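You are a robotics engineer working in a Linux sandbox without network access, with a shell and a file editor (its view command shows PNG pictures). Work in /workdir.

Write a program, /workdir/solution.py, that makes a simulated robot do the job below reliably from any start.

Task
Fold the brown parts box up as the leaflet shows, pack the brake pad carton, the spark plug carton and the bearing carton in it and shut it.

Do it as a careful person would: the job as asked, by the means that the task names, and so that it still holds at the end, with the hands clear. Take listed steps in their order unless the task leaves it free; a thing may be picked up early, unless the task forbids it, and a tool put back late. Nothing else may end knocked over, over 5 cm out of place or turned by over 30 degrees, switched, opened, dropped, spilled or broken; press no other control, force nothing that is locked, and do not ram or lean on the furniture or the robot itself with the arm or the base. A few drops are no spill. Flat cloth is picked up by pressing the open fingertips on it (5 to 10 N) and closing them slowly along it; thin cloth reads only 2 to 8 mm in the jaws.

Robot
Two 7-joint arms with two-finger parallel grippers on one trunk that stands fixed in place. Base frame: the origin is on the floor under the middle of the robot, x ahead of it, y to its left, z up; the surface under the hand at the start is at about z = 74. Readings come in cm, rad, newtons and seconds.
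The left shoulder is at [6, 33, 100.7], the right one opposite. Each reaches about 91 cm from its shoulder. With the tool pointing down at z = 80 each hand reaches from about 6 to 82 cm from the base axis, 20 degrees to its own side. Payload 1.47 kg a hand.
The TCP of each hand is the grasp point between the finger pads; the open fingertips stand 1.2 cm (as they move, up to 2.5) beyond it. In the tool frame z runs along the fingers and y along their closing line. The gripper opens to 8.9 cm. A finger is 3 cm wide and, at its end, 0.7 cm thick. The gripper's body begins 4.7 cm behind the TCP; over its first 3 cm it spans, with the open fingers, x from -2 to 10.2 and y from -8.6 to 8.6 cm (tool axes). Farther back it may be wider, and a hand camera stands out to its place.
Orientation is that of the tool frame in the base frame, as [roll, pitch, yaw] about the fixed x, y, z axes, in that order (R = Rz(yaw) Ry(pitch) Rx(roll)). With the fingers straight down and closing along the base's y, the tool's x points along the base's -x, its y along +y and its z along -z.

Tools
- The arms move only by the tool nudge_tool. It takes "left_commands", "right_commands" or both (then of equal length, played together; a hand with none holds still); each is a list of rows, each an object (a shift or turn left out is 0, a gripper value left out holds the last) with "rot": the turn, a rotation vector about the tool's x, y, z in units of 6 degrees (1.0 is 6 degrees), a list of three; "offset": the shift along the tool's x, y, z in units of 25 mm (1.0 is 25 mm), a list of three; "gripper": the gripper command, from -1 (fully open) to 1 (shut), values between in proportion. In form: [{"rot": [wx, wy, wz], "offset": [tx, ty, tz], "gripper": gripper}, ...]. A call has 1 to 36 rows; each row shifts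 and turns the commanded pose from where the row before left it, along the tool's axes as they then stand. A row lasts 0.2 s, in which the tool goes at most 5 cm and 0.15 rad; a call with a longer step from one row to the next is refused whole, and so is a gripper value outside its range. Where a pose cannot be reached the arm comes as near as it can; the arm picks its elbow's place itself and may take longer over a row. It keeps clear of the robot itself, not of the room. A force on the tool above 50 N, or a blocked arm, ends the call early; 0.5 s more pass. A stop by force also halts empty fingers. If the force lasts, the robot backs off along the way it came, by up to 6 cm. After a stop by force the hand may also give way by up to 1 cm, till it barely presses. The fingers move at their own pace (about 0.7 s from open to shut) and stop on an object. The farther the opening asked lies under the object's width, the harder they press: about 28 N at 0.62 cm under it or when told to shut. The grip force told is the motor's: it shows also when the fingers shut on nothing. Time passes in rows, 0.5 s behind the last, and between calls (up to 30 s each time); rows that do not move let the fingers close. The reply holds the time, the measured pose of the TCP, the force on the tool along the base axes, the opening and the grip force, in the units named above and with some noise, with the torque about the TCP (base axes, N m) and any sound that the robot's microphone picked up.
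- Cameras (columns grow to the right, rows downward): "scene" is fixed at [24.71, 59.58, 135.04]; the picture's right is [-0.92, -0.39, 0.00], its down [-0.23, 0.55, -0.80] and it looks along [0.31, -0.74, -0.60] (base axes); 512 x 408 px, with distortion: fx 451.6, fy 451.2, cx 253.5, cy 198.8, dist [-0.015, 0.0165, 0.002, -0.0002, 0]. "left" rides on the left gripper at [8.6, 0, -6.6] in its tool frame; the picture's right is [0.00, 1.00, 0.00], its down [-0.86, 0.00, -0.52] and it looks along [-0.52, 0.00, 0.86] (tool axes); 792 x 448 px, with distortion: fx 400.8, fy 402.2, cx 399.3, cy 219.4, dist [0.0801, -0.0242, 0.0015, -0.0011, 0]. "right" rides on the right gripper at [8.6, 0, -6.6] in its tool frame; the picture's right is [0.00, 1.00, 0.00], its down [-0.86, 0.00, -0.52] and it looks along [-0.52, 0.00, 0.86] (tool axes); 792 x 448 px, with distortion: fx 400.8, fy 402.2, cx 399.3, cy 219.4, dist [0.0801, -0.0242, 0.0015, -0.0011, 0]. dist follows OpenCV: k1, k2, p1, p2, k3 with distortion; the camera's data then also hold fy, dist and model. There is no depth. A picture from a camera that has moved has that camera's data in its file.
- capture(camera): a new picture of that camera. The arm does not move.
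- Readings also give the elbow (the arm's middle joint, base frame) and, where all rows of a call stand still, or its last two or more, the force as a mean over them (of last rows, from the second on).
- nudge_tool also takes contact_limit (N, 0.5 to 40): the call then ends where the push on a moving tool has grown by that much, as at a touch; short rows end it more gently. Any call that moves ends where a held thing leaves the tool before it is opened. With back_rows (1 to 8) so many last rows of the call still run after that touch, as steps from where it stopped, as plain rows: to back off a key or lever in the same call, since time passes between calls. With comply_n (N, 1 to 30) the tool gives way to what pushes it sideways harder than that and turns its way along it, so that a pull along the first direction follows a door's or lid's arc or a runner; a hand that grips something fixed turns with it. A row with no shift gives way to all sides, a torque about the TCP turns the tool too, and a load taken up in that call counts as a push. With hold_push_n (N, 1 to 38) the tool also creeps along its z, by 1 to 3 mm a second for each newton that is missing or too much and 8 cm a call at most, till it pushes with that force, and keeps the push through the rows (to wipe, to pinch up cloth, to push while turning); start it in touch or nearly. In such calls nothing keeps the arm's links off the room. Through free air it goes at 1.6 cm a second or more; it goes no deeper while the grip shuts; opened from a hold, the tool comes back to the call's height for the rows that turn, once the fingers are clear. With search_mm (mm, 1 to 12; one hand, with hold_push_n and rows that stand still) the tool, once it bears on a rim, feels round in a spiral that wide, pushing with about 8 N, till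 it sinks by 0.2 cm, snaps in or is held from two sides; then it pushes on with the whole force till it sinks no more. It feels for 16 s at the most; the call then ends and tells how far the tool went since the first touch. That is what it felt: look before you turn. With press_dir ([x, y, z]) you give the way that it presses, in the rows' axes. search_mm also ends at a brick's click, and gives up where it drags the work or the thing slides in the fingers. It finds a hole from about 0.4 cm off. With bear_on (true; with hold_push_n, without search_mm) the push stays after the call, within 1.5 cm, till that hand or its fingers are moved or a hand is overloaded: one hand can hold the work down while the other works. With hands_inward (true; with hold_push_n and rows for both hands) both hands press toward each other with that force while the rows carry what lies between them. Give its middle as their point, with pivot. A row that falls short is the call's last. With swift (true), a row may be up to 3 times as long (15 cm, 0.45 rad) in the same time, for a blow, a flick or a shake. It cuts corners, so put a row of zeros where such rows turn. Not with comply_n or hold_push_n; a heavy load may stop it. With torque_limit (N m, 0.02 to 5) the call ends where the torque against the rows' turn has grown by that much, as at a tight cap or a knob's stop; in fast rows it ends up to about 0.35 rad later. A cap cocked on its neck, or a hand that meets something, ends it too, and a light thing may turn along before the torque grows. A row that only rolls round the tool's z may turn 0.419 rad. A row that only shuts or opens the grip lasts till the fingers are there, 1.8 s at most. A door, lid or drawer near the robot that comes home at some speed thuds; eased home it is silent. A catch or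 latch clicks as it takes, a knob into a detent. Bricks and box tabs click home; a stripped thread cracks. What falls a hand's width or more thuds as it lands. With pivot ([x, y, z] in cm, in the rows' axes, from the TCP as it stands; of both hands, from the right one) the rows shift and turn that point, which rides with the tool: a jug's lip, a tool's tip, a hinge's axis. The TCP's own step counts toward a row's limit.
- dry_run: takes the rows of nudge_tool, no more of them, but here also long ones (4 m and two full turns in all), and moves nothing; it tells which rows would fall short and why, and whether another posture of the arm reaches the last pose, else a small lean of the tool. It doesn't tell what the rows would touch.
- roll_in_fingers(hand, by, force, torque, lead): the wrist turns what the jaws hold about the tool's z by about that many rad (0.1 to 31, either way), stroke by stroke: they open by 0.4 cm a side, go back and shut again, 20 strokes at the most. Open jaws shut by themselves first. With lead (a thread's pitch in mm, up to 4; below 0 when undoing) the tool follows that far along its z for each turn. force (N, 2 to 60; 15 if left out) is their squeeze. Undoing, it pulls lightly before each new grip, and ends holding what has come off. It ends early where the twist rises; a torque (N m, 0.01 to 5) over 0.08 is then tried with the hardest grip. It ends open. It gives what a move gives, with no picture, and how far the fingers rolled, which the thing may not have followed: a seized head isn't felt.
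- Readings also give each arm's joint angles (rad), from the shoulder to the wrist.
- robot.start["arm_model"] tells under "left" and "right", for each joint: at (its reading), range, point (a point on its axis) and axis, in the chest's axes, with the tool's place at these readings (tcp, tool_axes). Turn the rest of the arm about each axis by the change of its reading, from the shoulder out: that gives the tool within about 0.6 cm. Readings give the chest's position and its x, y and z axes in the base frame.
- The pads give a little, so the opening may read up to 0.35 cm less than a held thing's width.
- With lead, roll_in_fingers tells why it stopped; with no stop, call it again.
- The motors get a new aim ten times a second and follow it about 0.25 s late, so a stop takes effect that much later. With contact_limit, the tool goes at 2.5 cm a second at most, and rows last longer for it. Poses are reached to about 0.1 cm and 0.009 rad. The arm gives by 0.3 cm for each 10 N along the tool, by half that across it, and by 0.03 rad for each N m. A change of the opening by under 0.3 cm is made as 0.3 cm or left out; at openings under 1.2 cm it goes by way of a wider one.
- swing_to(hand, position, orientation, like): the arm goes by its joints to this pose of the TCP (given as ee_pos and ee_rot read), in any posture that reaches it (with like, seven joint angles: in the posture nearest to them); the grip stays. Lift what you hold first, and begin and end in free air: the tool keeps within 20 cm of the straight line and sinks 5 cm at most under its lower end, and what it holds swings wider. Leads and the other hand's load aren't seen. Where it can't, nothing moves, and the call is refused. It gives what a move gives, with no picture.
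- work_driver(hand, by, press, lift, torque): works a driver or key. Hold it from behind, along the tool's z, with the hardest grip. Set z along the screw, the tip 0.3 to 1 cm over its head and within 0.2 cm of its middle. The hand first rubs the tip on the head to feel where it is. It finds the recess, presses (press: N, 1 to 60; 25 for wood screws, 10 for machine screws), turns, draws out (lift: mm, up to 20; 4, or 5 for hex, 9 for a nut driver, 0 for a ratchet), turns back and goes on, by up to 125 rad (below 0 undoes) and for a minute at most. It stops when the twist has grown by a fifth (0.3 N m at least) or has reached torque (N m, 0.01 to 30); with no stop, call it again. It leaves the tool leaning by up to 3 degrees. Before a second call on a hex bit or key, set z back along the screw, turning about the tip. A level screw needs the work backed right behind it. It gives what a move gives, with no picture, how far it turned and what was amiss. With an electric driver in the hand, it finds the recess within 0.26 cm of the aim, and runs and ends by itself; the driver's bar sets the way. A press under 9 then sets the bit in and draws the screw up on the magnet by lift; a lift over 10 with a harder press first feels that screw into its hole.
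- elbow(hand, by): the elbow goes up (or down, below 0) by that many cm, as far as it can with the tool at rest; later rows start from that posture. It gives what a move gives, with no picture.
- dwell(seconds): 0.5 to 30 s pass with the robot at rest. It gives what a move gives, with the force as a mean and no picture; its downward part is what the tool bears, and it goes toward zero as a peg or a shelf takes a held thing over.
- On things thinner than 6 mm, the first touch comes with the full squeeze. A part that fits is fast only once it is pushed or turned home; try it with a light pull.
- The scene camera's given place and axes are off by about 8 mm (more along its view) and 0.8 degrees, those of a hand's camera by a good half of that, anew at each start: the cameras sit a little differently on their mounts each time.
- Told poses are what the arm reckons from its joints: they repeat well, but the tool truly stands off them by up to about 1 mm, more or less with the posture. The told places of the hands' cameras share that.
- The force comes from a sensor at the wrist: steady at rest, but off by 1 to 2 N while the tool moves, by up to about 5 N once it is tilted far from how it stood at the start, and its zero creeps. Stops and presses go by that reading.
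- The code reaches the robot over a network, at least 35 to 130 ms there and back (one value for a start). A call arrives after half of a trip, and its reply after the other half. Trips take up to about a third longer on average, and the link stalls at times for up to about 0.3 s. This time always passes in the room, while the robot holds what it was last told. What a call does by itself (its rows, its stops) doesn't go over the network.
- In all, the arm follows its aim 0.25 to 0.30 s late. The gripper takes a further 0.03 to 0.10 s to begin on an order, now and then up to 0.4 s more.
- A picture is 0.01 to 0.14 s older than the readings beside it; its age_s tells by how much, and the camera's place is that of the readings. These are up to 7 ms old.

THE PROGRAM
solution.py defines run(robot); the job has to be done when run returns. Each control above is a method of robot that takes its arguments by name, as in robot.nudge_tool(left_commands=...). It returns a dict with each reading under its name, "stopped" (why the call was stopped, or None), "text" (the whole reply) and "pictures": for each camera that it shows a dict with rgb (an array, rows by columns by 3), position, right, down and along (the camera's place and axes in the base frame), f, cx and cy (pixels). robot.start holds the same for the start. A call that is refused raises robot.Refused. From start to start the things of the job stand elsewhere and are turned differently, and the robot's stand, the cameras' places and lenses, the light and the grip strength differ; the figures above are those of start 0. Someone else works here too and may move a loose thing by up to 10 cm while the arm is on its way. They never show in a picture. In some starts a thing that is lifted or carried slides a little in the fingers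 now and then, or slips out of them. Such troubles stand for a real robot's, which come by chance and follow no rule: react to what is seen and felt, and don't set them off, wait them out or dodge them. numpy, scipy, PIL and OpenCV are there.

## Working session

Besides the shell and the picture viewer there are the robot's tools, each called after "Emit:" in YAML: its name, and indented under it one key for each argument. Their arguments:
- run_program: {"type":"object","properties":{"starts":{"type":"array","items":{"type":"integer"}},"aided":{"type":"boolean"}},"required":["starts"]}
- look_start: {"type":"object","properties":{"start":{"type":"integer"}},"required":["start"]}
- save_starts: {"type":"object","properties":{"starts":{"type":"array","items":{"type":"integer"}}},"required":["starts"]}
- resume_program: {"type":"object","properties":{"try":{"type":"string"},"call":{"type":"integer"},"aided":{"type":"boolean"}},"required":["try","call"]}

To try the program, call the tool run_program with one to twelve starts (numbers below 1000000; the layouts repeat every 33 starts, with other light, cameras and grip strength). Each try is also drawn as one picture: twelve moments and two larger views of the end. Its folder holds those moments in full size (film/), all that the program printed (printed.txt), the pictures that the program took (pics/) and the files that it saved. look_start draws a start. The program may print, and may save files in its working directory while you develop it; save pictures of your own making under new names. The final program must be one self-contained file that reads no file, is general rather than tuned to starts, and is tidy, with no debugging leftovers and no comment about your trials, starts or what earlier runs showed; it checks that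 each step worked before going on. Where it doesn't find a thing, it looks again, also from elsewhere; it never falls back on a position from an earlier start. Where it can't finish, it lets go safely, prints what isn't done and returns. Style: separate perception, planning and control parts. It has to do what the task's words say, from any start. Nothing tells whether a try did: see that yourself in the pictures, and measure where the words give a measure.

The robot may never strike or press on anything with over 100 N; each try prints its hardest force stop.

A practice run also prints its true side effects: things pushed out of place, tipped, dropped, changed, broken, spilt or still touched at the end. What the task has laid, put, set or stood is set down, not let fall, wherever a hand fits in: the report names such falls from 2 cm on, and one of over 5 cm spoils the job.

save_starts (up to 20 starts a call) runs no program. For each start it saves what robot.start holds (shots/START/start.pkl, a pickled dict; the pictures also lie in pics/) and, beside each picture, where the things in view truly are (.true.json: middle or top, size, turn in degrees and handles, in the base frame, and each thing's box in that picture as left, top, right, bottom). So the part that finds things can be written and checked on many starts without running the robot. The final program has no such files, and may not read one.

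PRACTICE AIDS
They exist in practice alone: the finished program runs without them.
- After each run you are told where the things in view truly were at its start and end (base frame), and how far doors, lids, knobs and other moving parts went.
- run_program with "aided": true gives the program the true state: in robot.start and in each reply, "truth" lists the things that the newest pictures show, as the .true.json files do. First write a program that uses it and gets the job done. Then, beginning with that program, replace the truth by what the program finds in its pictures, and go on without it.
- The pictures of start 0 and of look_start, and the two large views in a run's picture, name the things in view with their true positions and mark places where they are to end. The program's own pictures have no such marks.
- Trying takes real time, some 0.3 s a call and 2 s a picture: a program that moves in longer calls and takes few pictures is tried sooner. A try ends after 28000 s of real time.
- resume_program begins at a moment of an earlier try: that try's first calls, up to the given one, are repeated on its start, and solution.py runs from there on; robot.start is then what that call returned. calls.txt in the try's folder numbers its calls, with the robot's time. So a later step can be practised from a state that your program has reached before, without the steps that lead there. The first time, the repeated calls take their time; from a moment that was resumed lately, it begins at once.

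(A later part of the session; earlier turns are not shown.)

View /tmp/a.png

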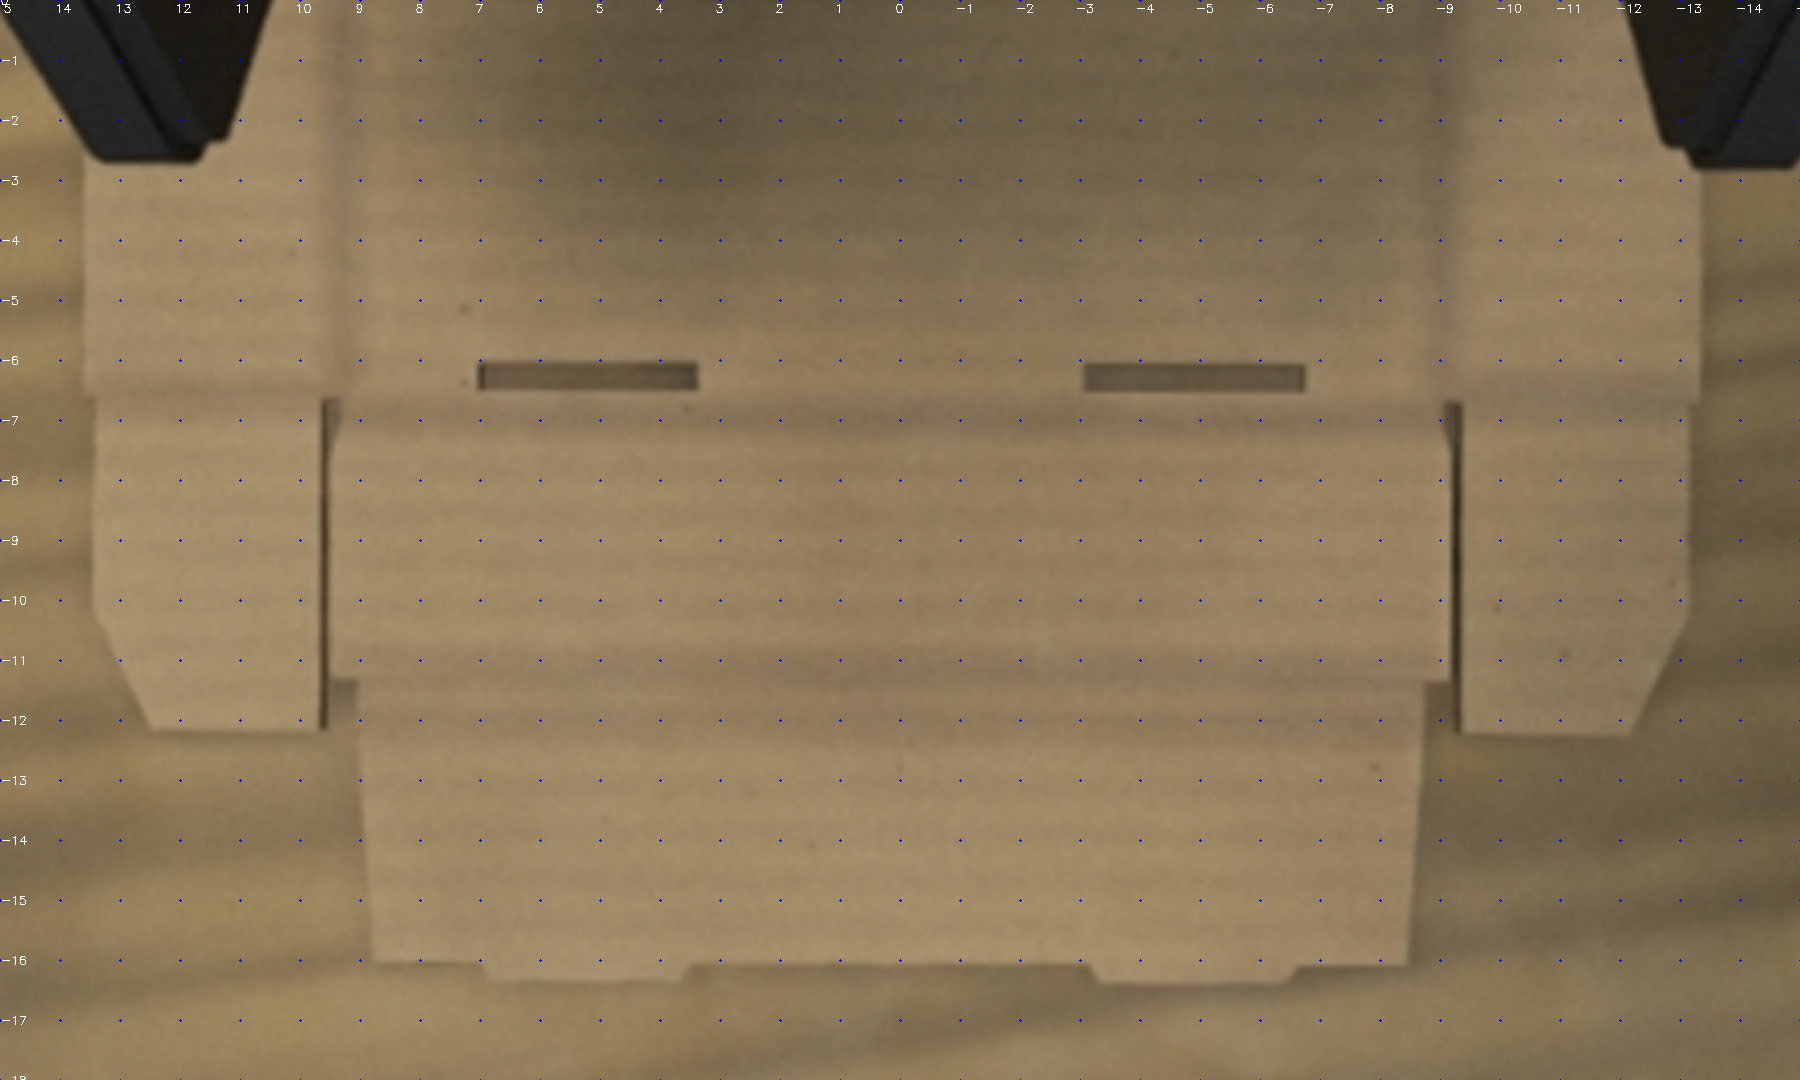

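View /tmp/b.png

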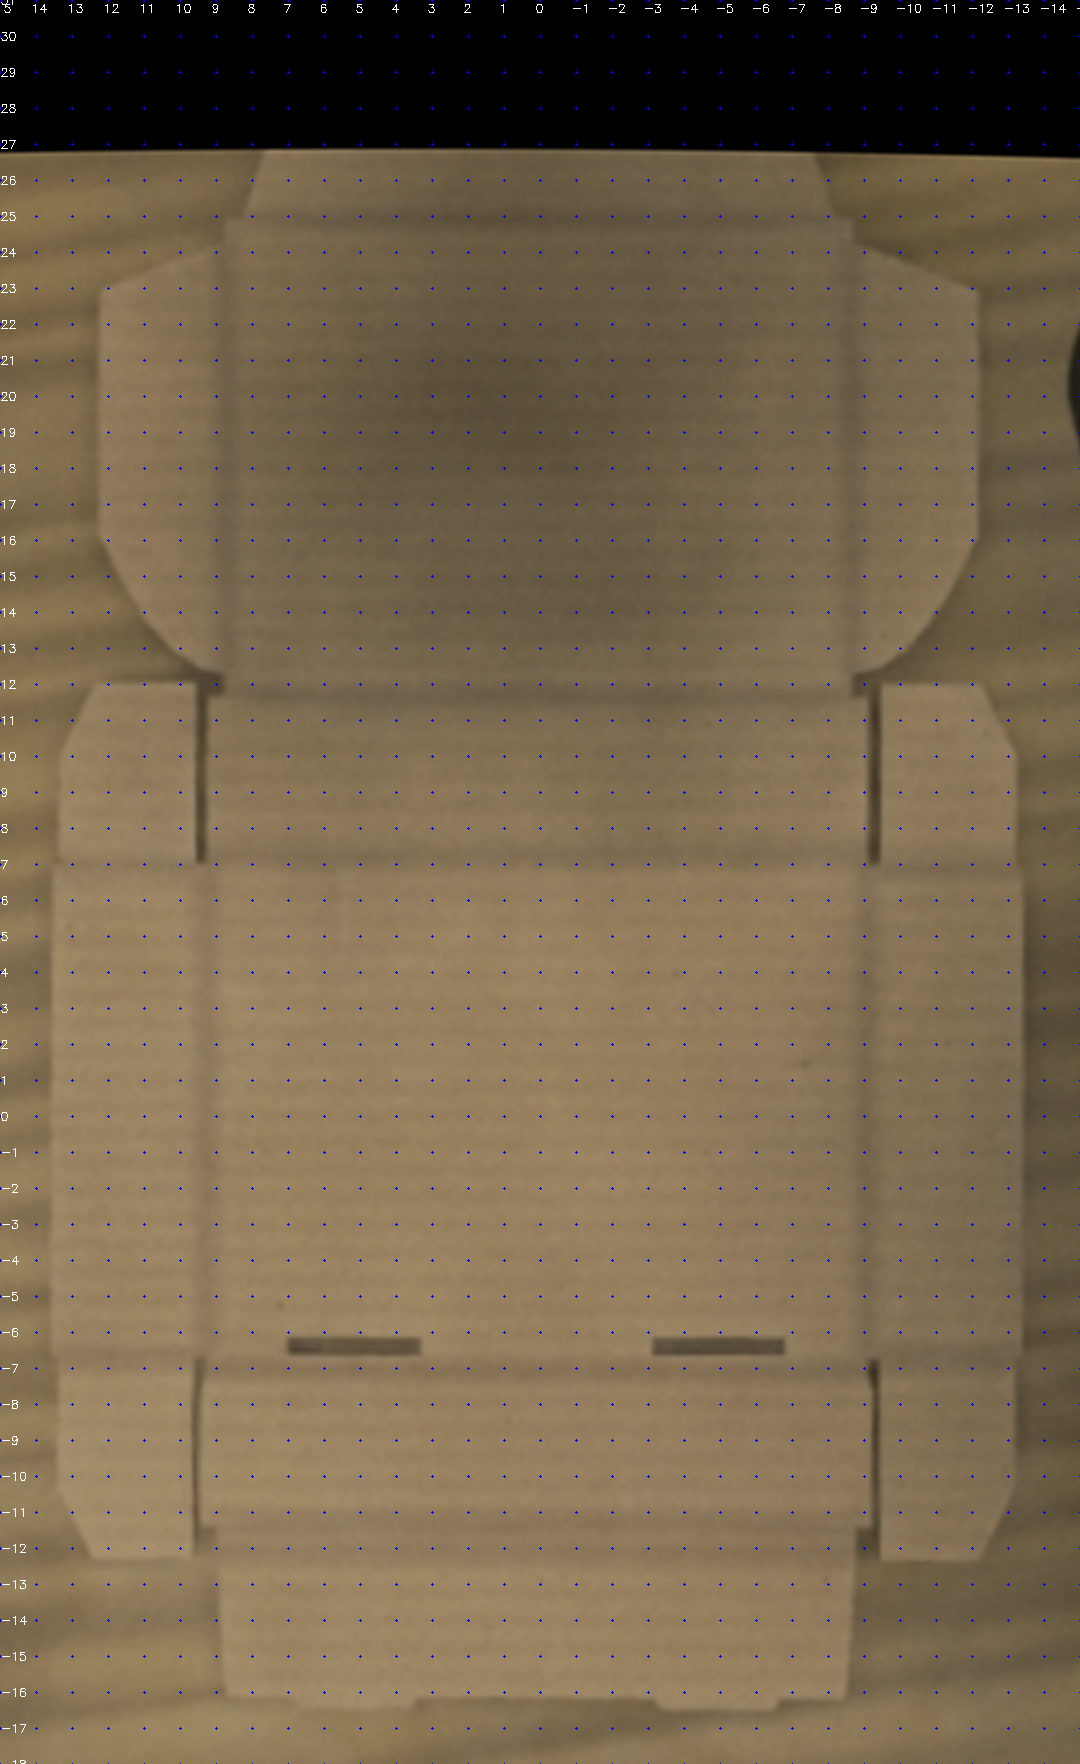

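```bash
cd /workdir; pip list 2>/dev/null | head -40; cat > dev/lib0.py <<'E'
import numpy as np, cv2, json
from scipy.spatial.transform import Rotation as Rot
np.set_printoptions(precision=2,suppress=True,linewidth=200)
DOWN = np.array([[-1.,0,0],[0,1,0],[0,0,-1]])
def rz(a): return Rot.from_euler('z',a,degrees=True).as_matrix()
def ry(a): return Rot.from_euler('y',a,degrees=True).as_matrix()
def rx(a): return Rot.from_euler('x',a,degrees=True).as_matrix()
H=('left','right')
def tiplen(op):
    y=(op-8.892)/2+3.5465
    return 1.2+np.sqrt(5.5**2-y*y)-4.2039
def gcmd(op): return float(np.clip(1-2*op/8.89,-1,1))
class Bot:
    def __init__(s, robot):
        s.r=robot; s.last=robot.start; s.cmd={h:s.meas(h) for h in H}
        s.o=np.zeros(3); s.B=np.eye(3); s.truth={}; s.note(robot.start)
    def note(s,r):
        for t in r.get('truth') or []: s.truth[t['name'].replace('brown parts box','').strip()]=t
    def setbox(s,o,yaw): s.o=np.array(o,float); s.B=rz(yaw)
    def meas(s,h):
        return np.array(s.last[h+'_ee_pos']), Rot.from_euler('xyz',s.last[h+'_ee_rot']).as_matrix()
    def sync(s,h): s.cmd[h]=s.meas(h)
    def W(s,p,R,pt=(0,0,0)):
        Rw=s.B@R; return s.o+s.B@np.array(p,float)-Rw@np.array(pt,float),Rw
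    def where(s,h,pt=(0,0,0)):
        p,R=s.meas(h); return s.B.T@(p+R@np.array(pt,float)-s.o)
    def force(s,h): return s.B.T@np.array(s.last[h+'_ft_force'])
    def path(s,step=3.0,rstep=0.13,grip={},hold=0,**tg):
        kw={k:tg.pop(k) for k in list(tg) if k not in H}
        tg={h:(v if isinstance(v,list) else [v]) for h,v in tg.items()}
        rows={h:[] for h in tg}; cur={h:s.cmd[h] for h in tg}
        for i in range(max(len(v) for v in tg.values())):
            w={h:v[min(i,len(v)-1)] for h,v in tg.items()}
            n=max(max(int(np.ceil(np.linalg.norm(w[h][0]-cur[h][0])/step-1e-6)),int(np.ceil(Rot.from_matrix(cur[h][1].T@w[h][1]).magnitude()/rstep)),1) for h in tg)
            for h in tg:
                p0,R0=cur[h]; p,R=w[h][:2]
                rv=Rot.from_matrix(R0.T@R).as_rotvec()/n; d=(p-p0)/n; Rc=R0
                for k in range(n):
                    row={'offset':list(Rc.T@d/2.5),'rot':list(np.degrees(rv)/6)}
                    if len(w[h])>2: row['gripper']=gcmd(w[h][2])
                    elif h in grip: row['gripper']=gcmd(grip[h])
                    rows[h].append(row); Rc=Rc@Rot.from_rotvec(rv).as_matrix()
                cur[h]=(p,R)
        for h in tg: rows[h]+=[{'offset':[0,0,0]}]*hold
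        N=len(next(iter(rows.values())))
        for i in range(0,N,36):
            s.last=s.r.nudge_tool(**{h+'_commands':rows[h][i:i+36] for h in tg},**kw)
            if s.last['stopped']: break
        extra=[l for l in s.last['text'].split('\n') if not l.startswith(('t:','left_','right_','chest','left joints','right joints'))]
        if extra or s.last['stopped']: print('   >>',s.last['stopped'],extra)
        for h in tg:
            s.cmd[h]=cur[h]
            if s.last['stopped'] or 'out of reach' in s.last['text'] or 'hold_push_n' in kw: s.sync(h)
        return s.last
    def show(s,tag,h,pt=(0,0,0)):
        p,R=s.cmd[h]
        print(tag,h,'t',s.last['t'],'at',s.where(h,pt),'cmd',s.B.T@(p+R@np.array(pt,float)-s.o),'F',s.force(h),'op',s.last[h+'_opening'],s.last[h+'_grasp_force'])
    def look(s,*cams):
        ang={}
        for c in cams:
            r=s.r.capture(camera=c); s.note(r)
            for t in r.get('truth') or []:
                n=t['name'].replace('brown parts box','').strip()
                if 'now' in t and abs(t['now'])>0.4: ang[n]=t['now']
                if n=='': ang['BOX']=(t['centre'],t['yaw'],t['tilt'])
        print('   look',ang)
E
cat > dev/e.py <<'E'
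def run(robot):
    b=Bot(robot); b.setbox((50.7,-11,74),-10.7)
    T=(0,0,2.5)
    RL=rx(-15)@rz(-60)@DOWN
    b.path(left=b.W((0,5,6),RL,T),right=b.W((0,-15,8),DOWN,T),grip={'left':0,'right':0})
    b.show('above','left',T); b.show('above','right',T)
    for i in range(3):
        b.path(left=b.cmd['left'],right=b.cmd['right']); b.show('still','left',T); b.show('still','right',T)
    b.path(right=b.W((0,-15,1),DOWN,T),hold=2); b.show('near','right',T)
    b.path(right=b.W((0,-15,-1),DOWN,T),step=0.2,contact_limit=3); b.show('touch','right',T)
    for i in range(2):
        b.path(right=b.cmd['right'],hold=2); b.show('still','right',T)
    p,R=b.cmd['right']
    for dz in(-0.1,-0.2,-0.2,-0.2,-0.1,0,0.1,0.2):
        b.path(right=(p+[0,0,dz],R),hold=2); b.show('press','right',T)
    b.path(left=b.W((0,5,1.5),RL,T),hold=2); b.show('near','left',T)
    b.path(left=b.W((0,5,-1),RL,T),step=0.2,contact_limit=3); b.show('touch','left',T)
    b.path(left=b.cmd['left'],hold=6,hold_push_n=15,bear_on=True,press_dir=list(b.cmd['left'][1].T@[0,0,-1])); b.show('bear','left',T)
    b.look('left','right','scene')
    TO=(0,0.7,2.5)
    b.path(right=b.W((0,-14,b.where('right',T)[2]-0.1),DOWN,TO),hold=2); b.show('near edge','right',TO)
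    b.path(right=b.W((0,-12.5,b.where('right',T)[2]),DOWN,TO),step=0.1,contact_limit=3); b.show('edge','right',TO);b.show('','left',T)
    b.look('right')
    p,R=b.cmd['right']
    y0=b.where('right',TO)
    for a in (3,6,10,15,25,40,60,75,90):
        d=np.array([0,4.35*(1-np.cos(np.radians(a)))+0.05,4.35*np.sin(np.radians(a))*min(1,1.2-a/200)])
        b.path(right=(p+b.B@d,R),step=0.3,hold=2); b.show('arc %d'%a,'right',TO); b.look('right')
    b.path(right=b.W((0,-15,4),DOWN,TO)); b.look('right','left')
    robot.dwell(seconds=10); b.look('right')
E
cat dev/lib0.py dev/e.py > solution.py
```

```text
(no output)
```

Emit:
run_program:
  starts: [0]
  aided: true

```text
start 0: the program ran to its end; ended at 61 s after 48 calls; force stops 0; side effects: kitbox is still touched; picture: runs/003_start0/film.png
truly, at the start (base frame, cm): brown parts box middle [50.7, -11.0, 74.1], turned -101.0 degrees; brake pad carton middle [45.9, -38.5, 75.3], turned -63.0 degrees; brown parts box inside top [50.9, -11.1, 74.3], turned -101.0 degrees; spark plug carton middle [41.7, 13.1, 75.2], turned 149.0 degrees; bearing carton middle [53.9, 19.7, 75.0], turned -87.0 degrees; brown parts box right side middle [48.6, -22.2, 74.1], turned to 0.0 degrees (shut 90.0, open 0.0); brown parts box right back ear middle [57.7, -23.8, 74.1], turned to 0.0 degrees (shut 90.0, open 0.0); brown parts box right front ear middle [39.2, -20.4, 74.1], turned to -0.0 degrees (shut 90.0, open 0.0); brown parts box right lid wing middle [66.9, -24.6, 74.1], turned to 0.0 degrees (shut 90.0, open 0.0); brown parts box back wall middle [59.9, -12.8, 74.1], turned to -0.0 degrees (shut 90.0, open 0.0); brown parts box left front ear middle [43.4, 1.8, 74.1], turned to -0.0 degrees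 (shut 90.0, open 0.0); brown parts box front wall middle [41.5, -9.3, 74.1], turned to -0.0 degrees (shut 90.0, open 0.0); brown parts box left side middle [52.8, 0.1, 74.1], turned to 0.0 degrees (shut 90.0, open 0.0); brown parts box wall top middle [39.1, -8.9, 74.1], turned to -0.0 degrees (shut 90.0, open 0.0); brown parts box inner wall middle [36.7, -8.4, 74.1], turned to 0.0 degrees (shut 90.0, open 0.0); brown parts box lid middle [68.5, -14.4, 74.1], turned to 0.0 degrees (shut 90.0, open 0.0)
truly, at the end (base frame, cm): brown parts box middle [50.7, -11.1, 74.1], turned -101.0 degrees; brake pad carton middle [45.9, -38.5, 75.3], turned -63.0 degrees; brown parts box inside top [50.9, -11.1, 74.3], turned -101.0 degrees; spark plug carton middle [41.7, 13.1, 75.2], turned 149.0 degrees; brown parts box left side middle [52.8, 0.0, 74.1], turned to 0.0 degrees (shut 90.0, open 0.0); brown parts box right side middle [48.7, -22.2, 74.2], turned to 0.0 degrees (shut 90.0, open 0.0); brown parts box front wall middle [41.6, -9.4, 74.2], turned to 0.0 degrees (shut 90.0, open 0.0); brown parts box left back ear middle [61.9, -1.7, 74.1], turned to 0.0 degrees (shut 90.0, open 0.0); brown parts box back wall middle [59.9, -12.8, 74.1], turned to 0.0 degrees (shut 90.0, open 0.0); brown parts box left front ear middle [43.5, 1.8, 74.2], turned to 0.0 degrees (shut 90.0, open 0.0); brown parts box right back ear middle [57.8, -23.9, 74.2], turned to 0.0 degrees (shut 90.0, open 0.0); brown parts box right front ear middle [39.3, -20.4, 74.2], turned to 0.0 degrees (shut 90.0, open 0.0); brown parts box wall top middle [39.1, -8.9, 74.2], turned to -0.0 degrees (shut 90.0, open 0.0); brown parts box inner wall middle [36.7, -8.5, 74.2], turned to -0.0 degrees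 (shut 90.0, open 0.0); brown parts box lid middle [68.6, -14.4, 74.2], turned to -0.0 degrees (shut 90.0, open 0.0); brown parts box left lid wing middle [70.7, -4.4, 74.1], turned to 0.0 degrees (shut 90.0, open 0.0)
truly, parts that move: brown parts box right side turns from 90 (shut) to 0 (open) degrees: 0 at the start, 0 to 0 on the way, 0 at the end; brown parts box right back ear turns from 90 (shut) to 0 (open) degrees: 0 at the start, 0 to 0 on the way, 0 at the end; brown parts box right front ear turns from 90 (shut) to 0 (open) degrees: -0 at the start, -0 to -0 on the way, 0 at the end; brown parts box right lid wing turns from 90 (shut) to 0 (open) degrees: 0 at the start, 0 to 0 on the way, -0 at the end; brown parts box back wall turns from 90 (shut) to 0 (open) degrees: -0 at the start, -0 to -0 on the way, 0 at the end; brown parts box left front ear turns from 90 (shut) to 0 (open) degrees: -0 at the start, -0 to -0 on the way, 0 at the end; brown parts box front wall turns from 90 (shut) to 0 (open) degrees: -0 at the start, -0 to -0 on the way, 0 at the end; brown parts box left side turns from 90 (shut) to 0 (open) degrees: 0 at the start, 0 to 0 on the way, 0 at the end
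ed; the commanded pose now lies on the row's line, as far along as the tool got"]
touch left t 26.9 at [-0.05  4.94  0.64] cmd [-0.05  4.94  0.64] F [-0.15  0.28  1.7 ] op 0.0 20.6
bear left t 29.0 at [0.   4.93 0.56] cmd [0.   4.93 0.56] F [-1.93  3.2  15.3 ] op 0.0 21.5
   look {'BOX': ([50.7, -11.1, 74.1], -101.0, 0)}
near edge right t 30.5 at [  0.05 -13.96   0.02] cmd [ -0.   -14.     0.03] F [0.06 0.22 0.  ] op 0.0 19.4
   >> stopped in row 9 (right hand): the force on the tool changed by as much as was asked; the commanded pose now lies on the row's line, as far along as the tool got ["stopped in row 9 (right hand): the force on the tool changed by as much as was asked; the commanded pose now lies on the row's line, as far along as the tool got"]
edge right t 32.9 at [ -0.03 -13.27   0.17] cmd [ -0.03 -13.27   0.17] F [0.01 1.02 1.7 ] op 0.0 19.6
 left t 32.9 at [0.   4.93 0.56] cmd [0.   4.93 0.56] F [-1.8   2.51 14.7 ] op 0.0 21.9
   look {'BOX': ([50.7, -11.1, 74.1], -101.0, 0)}
arc 3 right t 34.2 at [ -0.04 -13.34   0.23] cmd [ -0.03 -13.21   0.4 ] F [ 0.12 -0.08  0.1 ] op 0.0 18.7
   look {'BOX': ([50.7, -11.1, 74.1], -101.0, 0)}
arc 6 right t 35.6 at [ -0.06 -13.37   0.54] cmd [ -0.03 -13.2    0.62] F [0.28 0.15 0.  ] op 0.0 19.8
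   look {'BOX': ([50.7, -11.1, 74.1], -101.0, 0)}
arc 10 right t 37.1 at [ -0.01 -13.25   0.79] cmd [ -0.03 -13.15   0.93] F [0.29 0.06 0.  ] op 0.0 19.5
   look {'BOX': ([50.7, -11.1, 74.1], -101.0, 0)}
arc 15 right t 38.7 at [ -0.03 -13.25   1.15] cmd [ -0.03 -13.07   1.3 ] F [ 0.22 -0.06 -0.3 ] op 0.0 19.5
   look {'BOX': ([50.7, -11.1, 74.1], -101.0, 0)}
arc 25 right t 40.4 at [ -0.06 -12.93   1.96] cmd [ -0.03 -12.81   2.01] F [ 0.06 -0.29 -0.4 ] op 0.0 19.5
   look {'BOX': ([50.7, -11.1, 74.1], -101.0, 0)}
arc 40 right t 42.3 at [ -0.06 -12.3    2.88] cmd [ -0.03 -12.2    2.97] F [ 0.23 -0.16 -0.1 ] op 0.0 19.7
   look {'BOX': ([50.7, -11.1, 74.1], -101.0, 0)}
arc 60 right t 44.5 at [ -0.07 -11.19   3.48] cmd [ -0.03 -11.05   3.56] F [0.2  0.04 0.2 ] op 0.0 19.2
   look {'BOX': ([50.7, -11.1, 74.1], -101.0, 0)}
arc 75 right t 46.4 at [ -0.   -10.14   3.52] cmd [ -0.03 -10.     3.64] F [ 0.22 -0.06 -0.2 ] op 0.0 19.0
   look {'BOX': ([50.7, -11.1, 74.1], -101.0, 0)}
arc 90 right t 48.4 at [-0.08 -9.04  3.34] cmd [-0.03 -8.87  3.43] F [ 0.35 -0.24 -0.1 ] op 0.0 19.1
   look {'BOX': ([50.7, -11.1, 74.1], -101.0, 0)}
   look {'BOX': ([50.7, -11.1, 74.1], -101.0, 0)}
   look {'BOX': ([50.7, -11.1, 74.1], -101.0, 0)}
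```

```bash
cd /workdir; cat $(ls -d runs/* | tail -1)/printed.txt
```

```text
above left t 3.8 at [-0.06  4.94  6.03] cmd [-0.  5.  6.] F [-0.22  0.06  0.3 ] op 0.0 20.2
above right t 3.8 at [ -0.08 -15.     8.  ] cmd [  0. -15.   8.] F [ 0.33 -0.14  0.1 ] op 0.0 19.6
still left t 5.5 at [-0.06  4.94  6.03] cmd [-0.  5.  6.] F [-0.23  0.16  0.3 ] op 0.0 20.9
still right t 5.5 at [ -0.07 -15.     8.01] cmd [  0. -15.   8.] F [ 0.12 -0.08  0.1 ] op 0.0 19.4
still left t 6.3 at [-0.06  4.94  6.04] cmd [-0.  5.  6.] F [-0.14  0.18  0.3 ] op 0.0 20.3
still right t 6.3 at [ -0.07 -15.     8.01] cmd [  0. -15.   8.] F [0.1  0.02 0.  ] op 0.0 19.5
still left t 7.2 at [-0.06  4.94  6.04] cmd [-0.  5.  6.] F [-0.14  0.18  0.5 ] op 0.0 20.3
still right t 7.2 at [ -0.07 -15.     8.01] cmd [  0. -15.   8.] F [ 0.43 -0.12  0.3 ] op 0.0 19.2
near right t 8.8 at [ -0.02 -15.06   1.03] cmd [  0. -15.   1.] F [ 0.39  0.07 -0.1 ] op 0.0 19.6
   >> stopped in row 8 (right hand): the force on the tool changed by as much as was asked; the commanded pose now lies on the row's line, as far along as the tool got ["stopped in row 8 (right hand): the force on the tool changed by as much as was asked; the commanded pose now lies on the row's line, as far along as the tool got"]
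touch right t 11.0 at [  0.03 -15.01  -0.11] cmd [  0.03 -15.01  -0.11] F [0.  0.  0.3] op 0.0 19.2
still right t 12.3 at [  0.01 -15.01  -0.11] cmd [  0.03 -15.01  -0.11] F [0.1  0.02 0.2 ] op 0.0 19.4
still right t 13.5 at [  0.01 -15.01  -0.11] cmd [  0.03 -15.01  -0.11] F [-0.14  0.18  0.2 ] op 0.0 19.0
press right t 14.8 at [  0.02 -15.01  -0.11] cmd [  0.03 -15.01  -0.21] F [-0.87 -0.27  2.8 ] op 0.0 19.4
press right t 16.0 at [  0.02 -15.01  -0.11] cmd [  0.03 -15.01  -0.31] F [-1.99 -0.78  5.7 ] op 0.0 19.2
press right t 17.2 at [  0.02 -15.01  -0.11] cmd [  0.03 -15.01  -0.31] F [-2.01 -1.19  5.6 ] op 0.0 19.8
press right t 18.5 at [  0.02 -15.01  -0.11] cmd [  0.03 -15.01  -0.31] F [-2.05 -1.    5.6 ] op 0.0 18.8
press right t 19.7 at [  0.02 -15.01  -0.11] cmd [  0.03 -15.01  -0.21] F [-1.03 -0.5   3.1 ] op 0.0 19.3
press right t 21.0 at [  0.02 -15.01  -0.1 ] cmd [  0.03 -15.01  -0.11] F [0.06 0.22 0.1 ] op 0.0 19.0
press right t 22.2 at [  0.   -15.02   0.02] cmd [  0.03 -15.01  -0.01] F [-0.04  0.2   0.  ] op 0.0 19.0
press right t 23.5 at [  0.01 -15.01   0.12] cmd [  0.03 -15.01   0.09] F [0.  0.  0.1] op 0.0 19.1
near left t 24.9 at [-0.06  4.95  1.54] cmd [-0.   5.   1.5] F [-0.04  0.2   0.2 ] op 0.0 20.7
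   >> stopped in row 7 (left hand): the force on the tool changed by as much as was asked; the commanded pose now lies on the row's line, as far along as the tool got ["stopped in row 7 (left hand): the force on the tool changed by as much as was asked; the commanded pose now lies on the row's line, as far along as the tool got"]
touch left t 26.9 at [-0.05  4.94  0.64] cmd [-0.05  4.94  0.64] F [-0.15  0.28  1.7 ] op 0.0 20.6
bear left t 29.0 at [0.   4.93 0.56] cmd [0.   4.93 0.56] F [-1.93  3.2  15.3 ] op 0.0 21.5
   look {'BOX': ([50.7, -11.1, 74.1], -101.0, 0)}
near edge right t 30.5 at [  0.05 -13.96   0.02] cmd [ -0.   -14.     0.03] F [0.06 0.22 0.  ] op 0.0 19.4
   >> stopped in row 9 (right hand): the force on the tool changed by as much as was asked; the commanded pose now lies on the row's line, as far along as the tool got ["stopped in row 9 (right hand): the force on the tool changed by as much as was asked; the commanded pose now lies on the row's line, as far along as the tool got"]
edge right t 32.9 at [ -0.03 -13.27   0.17] cmd [ -0.03 -13.27   0.17] F [0.01 1.02 1.7 ] op 0.0 19.6
 left t 32.9 at [0.   4.93 0.56] cmd [0.   4.93 0.56] F [-1.8   2.51 14.7 ] op 0.0 21.9
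   look {'BOX': ([50.7, -11.1, 74.1], -101.0, 0)}
arc 3 right t 34.2 at [ -0.04 -13.34   0.23] cmd [ -0.03 -13.21   0.4 ] F [ 0.12 -0.08  0.1 ] op 0.0 18.7
   look {'BOX': ([50.7, -11.1, 74.1], -101.0, 0)}
arc 6 right t 35.6 at [ -0.06 -13.37   0.54] cmd [ -0.03 -13.2    0.62] F [0.28 0.15 0.  ] op 0.0 19.8
   look {'BOX': ([50.7, -11.1, 74.1], -101.0, 0)}
arc 10 right t 37.1 at [ -0.01 -13.25   0.79] cmd [ -0.03 -13.15   0.93] F [0.29 0.06 0.  ] op 0.0 19.5
   look {'BOX': ([50.7, -11.1, 74.1], -101.0, 0)}
arc 15 right t 38.7 at [ -0.03 -13.25   1.15] cmd [ -0.03 -13.07   1.3 ] F [ 0.22 -0.06 -0.3 ] op 0.0 19.5
   look {'BOX': ([50.7, -11.1, 74.1], -101.0, 0)}
arc 25 right t 40.4 at [ -0.06 -12.93   1.96] cmd [ -0.03 -12.81   2.01] F [ 0.06 -0.29 -0.4 ] op 0.0 19.5
   look {'BOX': ([50.7, -11.1, 74.1], -101.0, 0)}
arc 40 right t 42.3 at [ -0.06 -12.3    2.88] cmd [ -0.03 -12.2    2.97] F [ 0.23 -0.16 -0.1 ] op 0.0 19.7
   look {'BOX': ([50.7, -11.1, 74.1], -101.0, 0)}
arc 60 right t 44.5 at [ -0.07 -11.19   3.48] cmd [ -0.03 -11.05   3.56] F [0.2  0.04 0.2 ] op 0.0 19.2
   look {'BOX': ([50.7, -11.1, 74.1], -101.0, 0)}
arc 75 right t 46.4 at [ -0.   -10.14   3.52] cmd [ -0.03 -10.     3.64] F [ 0.22 -0.06 -0.2 ] op 0.0 19.0
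   look {'BOX': ([50.7, -11.1, 74.1], -101.0, 0)}
arc 90 right t 48.4 at [-0.08 -9.04  3.34] cmd [-0.03 -8.87  3.43] F [ 0.35 -0.24 -0.1 ] op 0.0 19.1
   look {'BOX': ([50.7, -11.1, 74.1], -101.0, 0)}
   look {'BOX': ([50.7, -11.1, 74.1], -101.0, 0)}
   look {'BOX': ([50.7, -11.1, 74.1], -101.0, 0)}
```

```bash
cd /workdir; cat > dev/mont.py <<'E'
import sys,glob
from PIL import Image, ImageDraw
# usage: mont.py run cols idx...  (idx into sorted pic list without 000; or 'all')
run=sorted(glob.glob('/workdir/runs/%s*'%sys.argv[1]))[-1] if sys.argv[1]!='last' else sorted(glob.glob('/workdir/runs/*'))[-1]
fs=[f for f in sorted(glob.glob(run+'/pics/*.png'),key=lambda f:int(f.split('/')[-1].split('_')[0])) if '/000_' not in f]
cols=int(sys.argv[2])
if len(sys.argv)>3:
    sel=[]
    for a in sys.argv[3:]:
        if ':' in a: sel+=fs[slice(*[int(x) if x else None for x in a.split(':')])]
        else: sel.append(fs[int(a)])
    fs=sel
rows=(len(fs)+cols-1)//cols
sc=min(1,1800/(792*cols)) if cols>1 else 1.6
w,h=int(792*sc),int(448*sc)
W=Image.new('RGB',(w*cols,h*rows))
for i,f in enumerate(fs):
    m=Image.open(f)
    m=m.rotate(180).resize((w,h),Image.LANCZOS) if 'scene' not in f else m.resize((int(h*512/408),h),Image.LANCZOS)
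    ImageDraw.Draw(m).text((2,2),f.split('/')[-1],fill=(255,255,0))
    W.paste(m,(w*(i%cols),h*(i//cols)))
W.save('/tmp/m.png'); print(run,len(fs))
E
python3 dev/mont.py last 2 0:4
```

```text
/workdir/runs/003_start0 4
```

View /tmp/m.png

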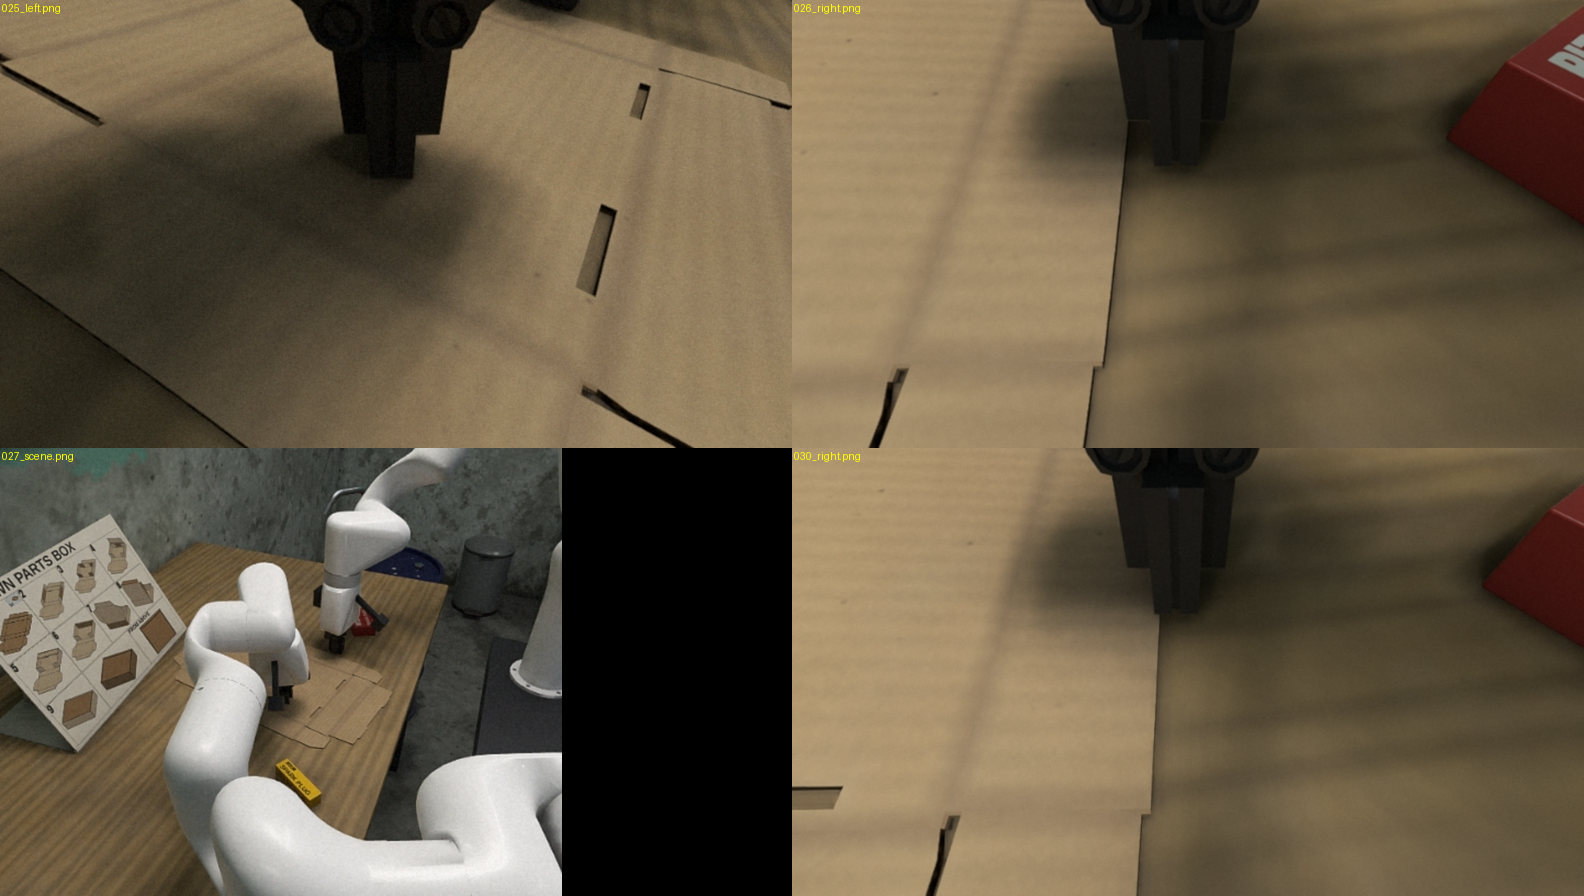

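```bash
cd /workdir; cat > dev/e.py <<'E'
def run(robot):
    b=Bot(robot); b.setbox((50.7,-11,74),-10.7)
    T=(0,0,2.4)
    RL=rx(-15)@rz(-60)@DOWN
    b.path(left=b.W((0,5,6),RL,T),right=b.W((-8,-19,8),DOWN,T),grip={'left':0,'right':0})
    for ax,a in [('x',0),('x',-8),('x',-16),('x',-30),('x',-45),('x',8),('x',30),('y',8),('y',16),('y',30),('y',45),('y',-8)]:
        R=(rx(a) if ax=='x' else ry(a))@DOWN
        c=abs(np.sin(np.radians(a)))*(0.65 if ax=='x' else 1.5)
        b.path(right=[b.W((-8,-19,2),R,T),b.W((-8,-19,c+0.3),R,T),b.W((-8,-19,c),R,T),b.W((-8,-19,c-0.35),R,T)],hold=2); b.show('%s %d c=%.2f'%(ax,a,c),'right',T)
        b.path(right=b.W((-8,-19,3),R,T))
    b.path(left=b.W((0,5,1.0),RL,T),hold=2)
    b.path(left=b.cmd['left'],hold=10,hold_push_n=15,bear_on=True,press_dir=list(b.cmd['left'][1].T@[0,0,-1])); b.show('bear','left',T)
    TO=(0,0.65,2.4)
    b.path(right=[b.W((0,-14.2,2),DOWN,TO),b.W((0,-14.2,0.3),DOWN,TO),b.W((0,-14.2,-0.05),DOWN,TO)],hold=2); b.show('near edge','right',TO)
    for y in (-13.7,-13.55,-13.45,-13.35,-13.25,-13.15):
        b.path(right=b.W((0,y,-0.05),DOWN,TO),hold=2); b.show('edge','right',TO)
    b.look('right')
    p,R=b.cmd['right']
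    for a in (3,6,10,15,25,40,60,75,90):
        d=np.array([0,4.35*(1-np.cos(np.radians(a))),4.35*np.sin(np.radians(a))*min(1,1.2-a/200)])
        b.path(right=(p+b.B@d,R),step=0.3,hold=2); b.show('arc %d'%a,'right',TO)
        if a in (10,40,90): b.look('right')
    b.path(right=b.W((0,-15,4),DOWN,TO)); b.look('right')
    robot.dwell(seconds=10); b.look('right')
E
cat dev/lib0.py dev/e.py > solution.py
```

```text
(no output)
```

Emit:
run_program:
  starts: [0]
  aided: true

```text
start 0: the program ran to its end; ended at 82 s after 51 calls; force stops 1, the hardest at 52 N; side effects: kitbox is still touched; picture: runs/004_start0/film.png
truly, at the start (base frame, cm): brown parts box middle [50.7, -11.0, 74.1], turned -101.0 degrees; brake pad carton middle [45.9, -38.5, 75.3], turned -63.0 degrees; brown parts box inside top [50.9, -11.1, 74.3], turned -101.0 degrees; spark plug carton middle [41.7, 13.1, 75.2], turned 149.0 degrees; bearing carton middle [53.9, 19.7, 75.0], turned -87.0 degrees; brown parts box right side middle [48.6, -22.2, 74.1], turned to 0.0 degrees (shut 90.0, open 0.0); brown parts box right back ear middle [57.7, -23.8, 74.1], turned to 0.0 degrees (shut 90.0, open 0.0); brown parts box right front ear middle [39.2, -20.4, 74.1], turned to -0.0 degrees (shut 90.0, open 0.0); brown parts box right lid wing middle [66.9, -24.6, 74.1], turned to 0.0 degrees (shut 90.0, open 0.0); brown parts box back wall middle [59.9, -12.8, 74.1], turned to -0.0 degrees (shut 90.0, open 0.0); brown parts box left front ear middle [43.4, 1.8, 74.1], turned to -0.0 degrees (shut 90.0, open 0.0); brown parts box front wall middle [41.5, -9.3, 74.1], turned to -0.0 degrees (shut 90.0, open 0.0); brown parts box left side middle [52.8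, 0.1, 74.1], turned to 0.0 degrees (shut 90.0, open 0.0); brown parts box wall top middle [39.1, -8.9, 74.1], turned to -0.0 degrees (shut 90.0, open 0.0); brown parts box inner wall middle [36.7, -8.4, 74.1], turned to 0.0 degrees (shut 90.0, open 0.0); brown parts box lid middle [68.5, -14.4, 74.1], turned to 0.0 degrees (shut 90.0, open 0.0)
truly, at the end (base frame, cm): brown parts box middle [50.7, -11.0, 74.1], turned -101.0 degrees; brake pad carton middle [45.9, -38.5, 75.3], turned -63.0 degrees; brown parts box inside top [50.9, -11.0, 74.3], turned -101.0 degrees; spark plug carton middle [41.7, 13.1, 75.2], turned 149.0 degrees; bearing carton middle [53.9, 19.7, 75.0], turned -87.0 degrees; brown parts box left side middle [52.8, 0.2, 74.1], turned to 0.0 degrees (shut 90.0, open 0.0); brown parts box right side middle [48.6, -22.1, 74.1], turned to 0.0 degrees (shut 90.0, open 0.0); brown parts box left back ear middle [61.9, -1.6, 74.1], turned to 0.0 degrees (shut 90.0, open 0.0); brown parts box back wall middle [59.9, -12.7, 74.1], turned to 0.0 degrees (shut 90.0, open 0.0); brown parts box front wall middle [41.5, -9.2, 74.2], turned to 0.0 degrees (shut 90.0, open 0.0); brown parts box left front ear middle [43.4, 1.9, 74.2], turned to 0.0 degrees (shut 90.0, open 0.0); brown parts box right back ear middle [57.7, -23.8, 74.2], turned to 0.0 degrees (shut 90.0, open 0.0); brown parts box right front ear middle [39.3, -20.3, 74.2], turned to 0.0 degrees (shut 90.0, open 0.0); brown parts box wall top middle [39.1, -8.8, 74.2], turned to -0.0 degrees (shut 90.0, open 0.0); brown parts box inner wall middle [36.7, -8.3, 74.2], turned to -0.0 degrees (shut 90.0, open 0.0); brown parts box left lid wing middle [70.7, -4.2, 74.1], turned to 0.0 degrees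 (shut 90.0, open 0.0)
truly, parts that move: brown parts box right side turns from 90 (shut) to 0 (open) degrees: 0 at the start, 0 to 0 on the way, 0 at the end; brown parts box right back ear turns from 90 (shut) to 0 (open) degrees: 0 at the start, 0 to 0 on the way, 0 at the end; brown parts box right front ear turns from 90 (shut) to 0 (open) degrees: -0 at the start, -0 to -0 on the way, 0 at the end; brown parts box right lid wing turns from 90 (shut) to 0 (open) degrees: 0 at the start, 0 to 0 on the way, -0 at the end; brown parts box back wall turns from 90 (shut) to 0 (open) degrees: -0 at the start, -0 to -0 on the way, 0 at the end; brown parts box left front ear turns from 90 (shut) to 0 (open) degrees: -0 at the start, -0 to -0 on the way, 0 at the end; brown parts box front wall turns from 90 (shut) to 0 (open) degrees: -0 at the start, -0 to -0 on the way, 0 at the end; brown parts box left side turns from 90 (shut) to 0 (open) degrees: 0 at the start, 0 to 0 on the way, 0 at the end
N']
edge right t 50.5 at [ -0.   -13.61   0.06] cmd [  0.   -13.55  -0.05] F [ 0.02 -0.1   0.1 ] op 0.0 19.9
   >> None ['stops so far: 1, the hardest at 52 N']
edge right t 51.7 at [ -0.07 -13.51   0.04] cmd [  0.   -13.45  -0.05] F [-0.02  0.1  -0.1 ] op 0.0 18.9
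   >> None ['stops so far: 1, the hardest at 52 N']
edge right t 52.9 at [ -0.03 -13.4    0.05] cmd [  0.   -13.35  -0.05] F [ 0.23 -0.16  0.1 ] op 0.0 19.7
   >> None ['stops so far: 1, the hardest at 52 N']
edge right t 54.2 at [ -0.01 -13.35   0.05] cmd [  0.   -13.25  -0.05] F [-0.08 -1.74 -0.2 ] op 0.0 19.4
   >> None ['stops so far: 1, the hardest at 52 N']
edge right t 55.4 at [  0.01 -13.26   0.22] cmd [ -0.   -13.15  -0.05] F [-1.12 -2.15  3.8 ] op 0.0 19.4
   look {'BOX': ([50.7, -11.0, 74.1], -101.0, 0)}
   >> None ['stops so far: 1, the hardest at 52 N']
arc 3 right t 56.8 at [ -0.1  -13.23   0.28] cmd [  0.   -13.14   0.18] F [-0.18 -0.14  0.2 ] op 0.0 19.4
   >> None ['stops so far: 1, the hardest at 52 N']
arc 6 right t 58.0 at [ -0.02 -13.16   0.48] cmd [ -0.   -13.13   0.4 ] F [ 0.06 -0.29 -0.4 ] op 0.0 19.8
   >> None ['stops so far: 1, the hardest at 52 N']
arc 10 right t 59.5 at [ -0.05 -13.19   0.8 ] cmd [  0.   -13.08   0.71] F [0.08 0.12 0.1 ] op 0.0 20.0
   look {'BOX': ([50.7, -11.0, 74.1], -101.0, 0)}
   >> None ['stops so far: 1, the hardest at 52 N']
arc 15 right t 61.0 at [ -0.06 -13.08   1.16] cmd [ -0.   -13.     1.08] F [ 0.22 -0.06 -0.1 ] op 0.0 19.3
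   >> None ['stops so far: 1, the hardest at 52 N']
arc 25 right t 62.6 at [ -0.01 -12.78   1.87] cmd [ -0.   -12.74   1.79] F [ 0.23 -0.16 -0.1 ] op 0.0 18.7
   >> None ['stops so far: 1, the hardest at 52 N']
arc 40 right t 64.5 at [ -0.07 -12.23   2.85] cmd [  0.   -12.13   2.75] F [ 0.29  0.06 -0.1 ] op 0.0 19.4
   look {'BOX': ([50.7, -11.0, 74.1], -101.0, 0)}
   >> None ['stops so far: 1, the hardest at 52 N']
arc 60 right t 66.7 at [ -0.06 -11.08   3.5 ] cmd [  0.   -10.97   3.34] F [ 0.31 -0.04 -0.2 ] op 0.0 19.1
   >> None ['stops so far: 1, the hardest at 52 N']
arc 75 right t 68.5 at [ -0.03 -10.     3.49] cmd [ 0.   -9.93  3.42] F [0.47 0.19 0.  ] op 0.0 19.7
   >> None ['stops so far: 1, the hardest at 52 N']
arc 90 right t 70.3 at [-0.04 -8.89  3.35] cmd [ 0.   -8.8   3.21] F [0.29 0.06 0.2 ] op 0.0 19.9
   look {'BOX': ([50.7, -11.0, 74.1], -101.0, 0)}
   >> None ['stops so far: 1, the hardest at 52 N']
   look {'BOX': ([50.7, -11.0, 74.1], -101.0, 0)}
   look {'BOX': ([50.7, -11.0, 74.1], -101.0, 0)}
```

```bash
cd /workdir; head -22 $(ls -d runs/* | tail -1)/printed.txt
```

```text
x 0 c=0.00 right t 5.2 at [ -8.   -19.     0.05] cmd [ -8.   -19.    -0.35] F [-8.42 -4.44 21.  ] op 0.0 19.8
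x -8 c=0.09 right t 8.3 at [ -8.   -19.09   0.09] cmd [ -8.   -19.    -0.26] F [-7.91 -4.45 21.8 ] op 0.0 18.9
x -16 c=0.18 right t 11.4 at [ -8.06 -19.03   0.15] cmd [ -8.   -19.    -0.17] F [-5.72 -1.49 14.4 ] op 0.0 19.5
x -30 c=0.32 right t 14.8 at [ -8.05 -18.99   0.26] cmd [ -8.   -19.    -0.03] F [-4.16 -0.58 13.3 ] op 0.0 19.2
x -45 c=0.46 right t 18.1 at [ -7.99 -19.07   0.38] cmd [ -8.   -19.     0.11] F [-4.23  0.32 13.2 ] op 0.0 19.1
x 8 c=0.09 right t 22.2 at [ -8.08 -19.02   0.08] cmd [ -8.   -19.    -0.26] F [-7.39 -3.43 19.9 ] op 0.0 19.2
x 30 c=0.32 right t 25.5 at [ -8.03 -18.99   0.26] cmd [ -8.   -19.    -0.03] F [-1.6  -2.85 10.6 ] op 0.0 19.4
y 8 c=0.21 right t 29.1 at [ -7.99 -18.96   0.21] cmd [ -8.   -19.    -0.14] F [-3.71 -1.92 13.6 ] op 0.0 19.3
y 16 c=0.41 right t 32.3 at [ -8.05 -19.07   0.4 ] cmd [ -8.   -19.     0.06] F [-3.61 -2.41 13.9 ] op 0.0 19.4
y 30 c=0.75 right t 35.2 at [ -8.   -18.97   0.74] cmd [ -8.  -19.    0.4] F [-0.75 -2.48 12.2 ] op 0.0 19.8
y 45 c=1.06 right t 38.3 at [ -7.99 -18.98   1.04] cmd [ -8.   -19.     0.71] F [ 0.5  -2.65 11.4 ] op 0.0 19.8
   >> stopped in row 13 (right hand): the force on the tool passed its limit at 52 N (the readings are from after the stop); the commanded pose is now the measured one ['stops so far: 1, the hardest at 52 N', 'stopped in row 13 (right hand): the force on the tool passed its limit at 52 N (the readings are from after the stop); the commanded pose is now the measured one']
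y -8 c=0.21 right t 42.5 at [ -7.97 -18.99   0.18] cmd [ -7.97 -18.99   0.18] F [-2.05  0.63  5.9 ] op 0.0 19.8
   >> None ['stops so far: 1, the hardest at 52 N']
   >> None ['stops so far: 1, the hardest at 52 N']
   >> None ['left hand out of reach, approached as far as the arm can: row 1 (row 1: joint 7 at its end (1 is at the shoulder); short by 0.0 cm and 0.0 rad)', 'stops so far: 1, the hardest at 52 N']
bear left t 45.7 at [0.04 5.04 0.71] cmd [0.04 5.04 0.71] F [ 0.6  -1.01  4.  ] op 0.0 20.3
   >> None ['stops so far: 1, the hardest at 52 N']
near edge right t 47.9 at [ -0.05 -14.25   0.04] cmd [ -0.   -14.2   -0.05] F [-0.08 -0.12  0.  ] op 0.0 19.6
   >> None ['stops so far: 1, the hardest at 52 N']
edge right t 49.2 at [ -0.03 -13.78   0.03] cmd [  0.   -13.7   -0.05] F [ 0.2   0.04 -0.2 ] op 0.0 19.0
   >> None ['stops so far: 1, the hardest at 52 N']
```

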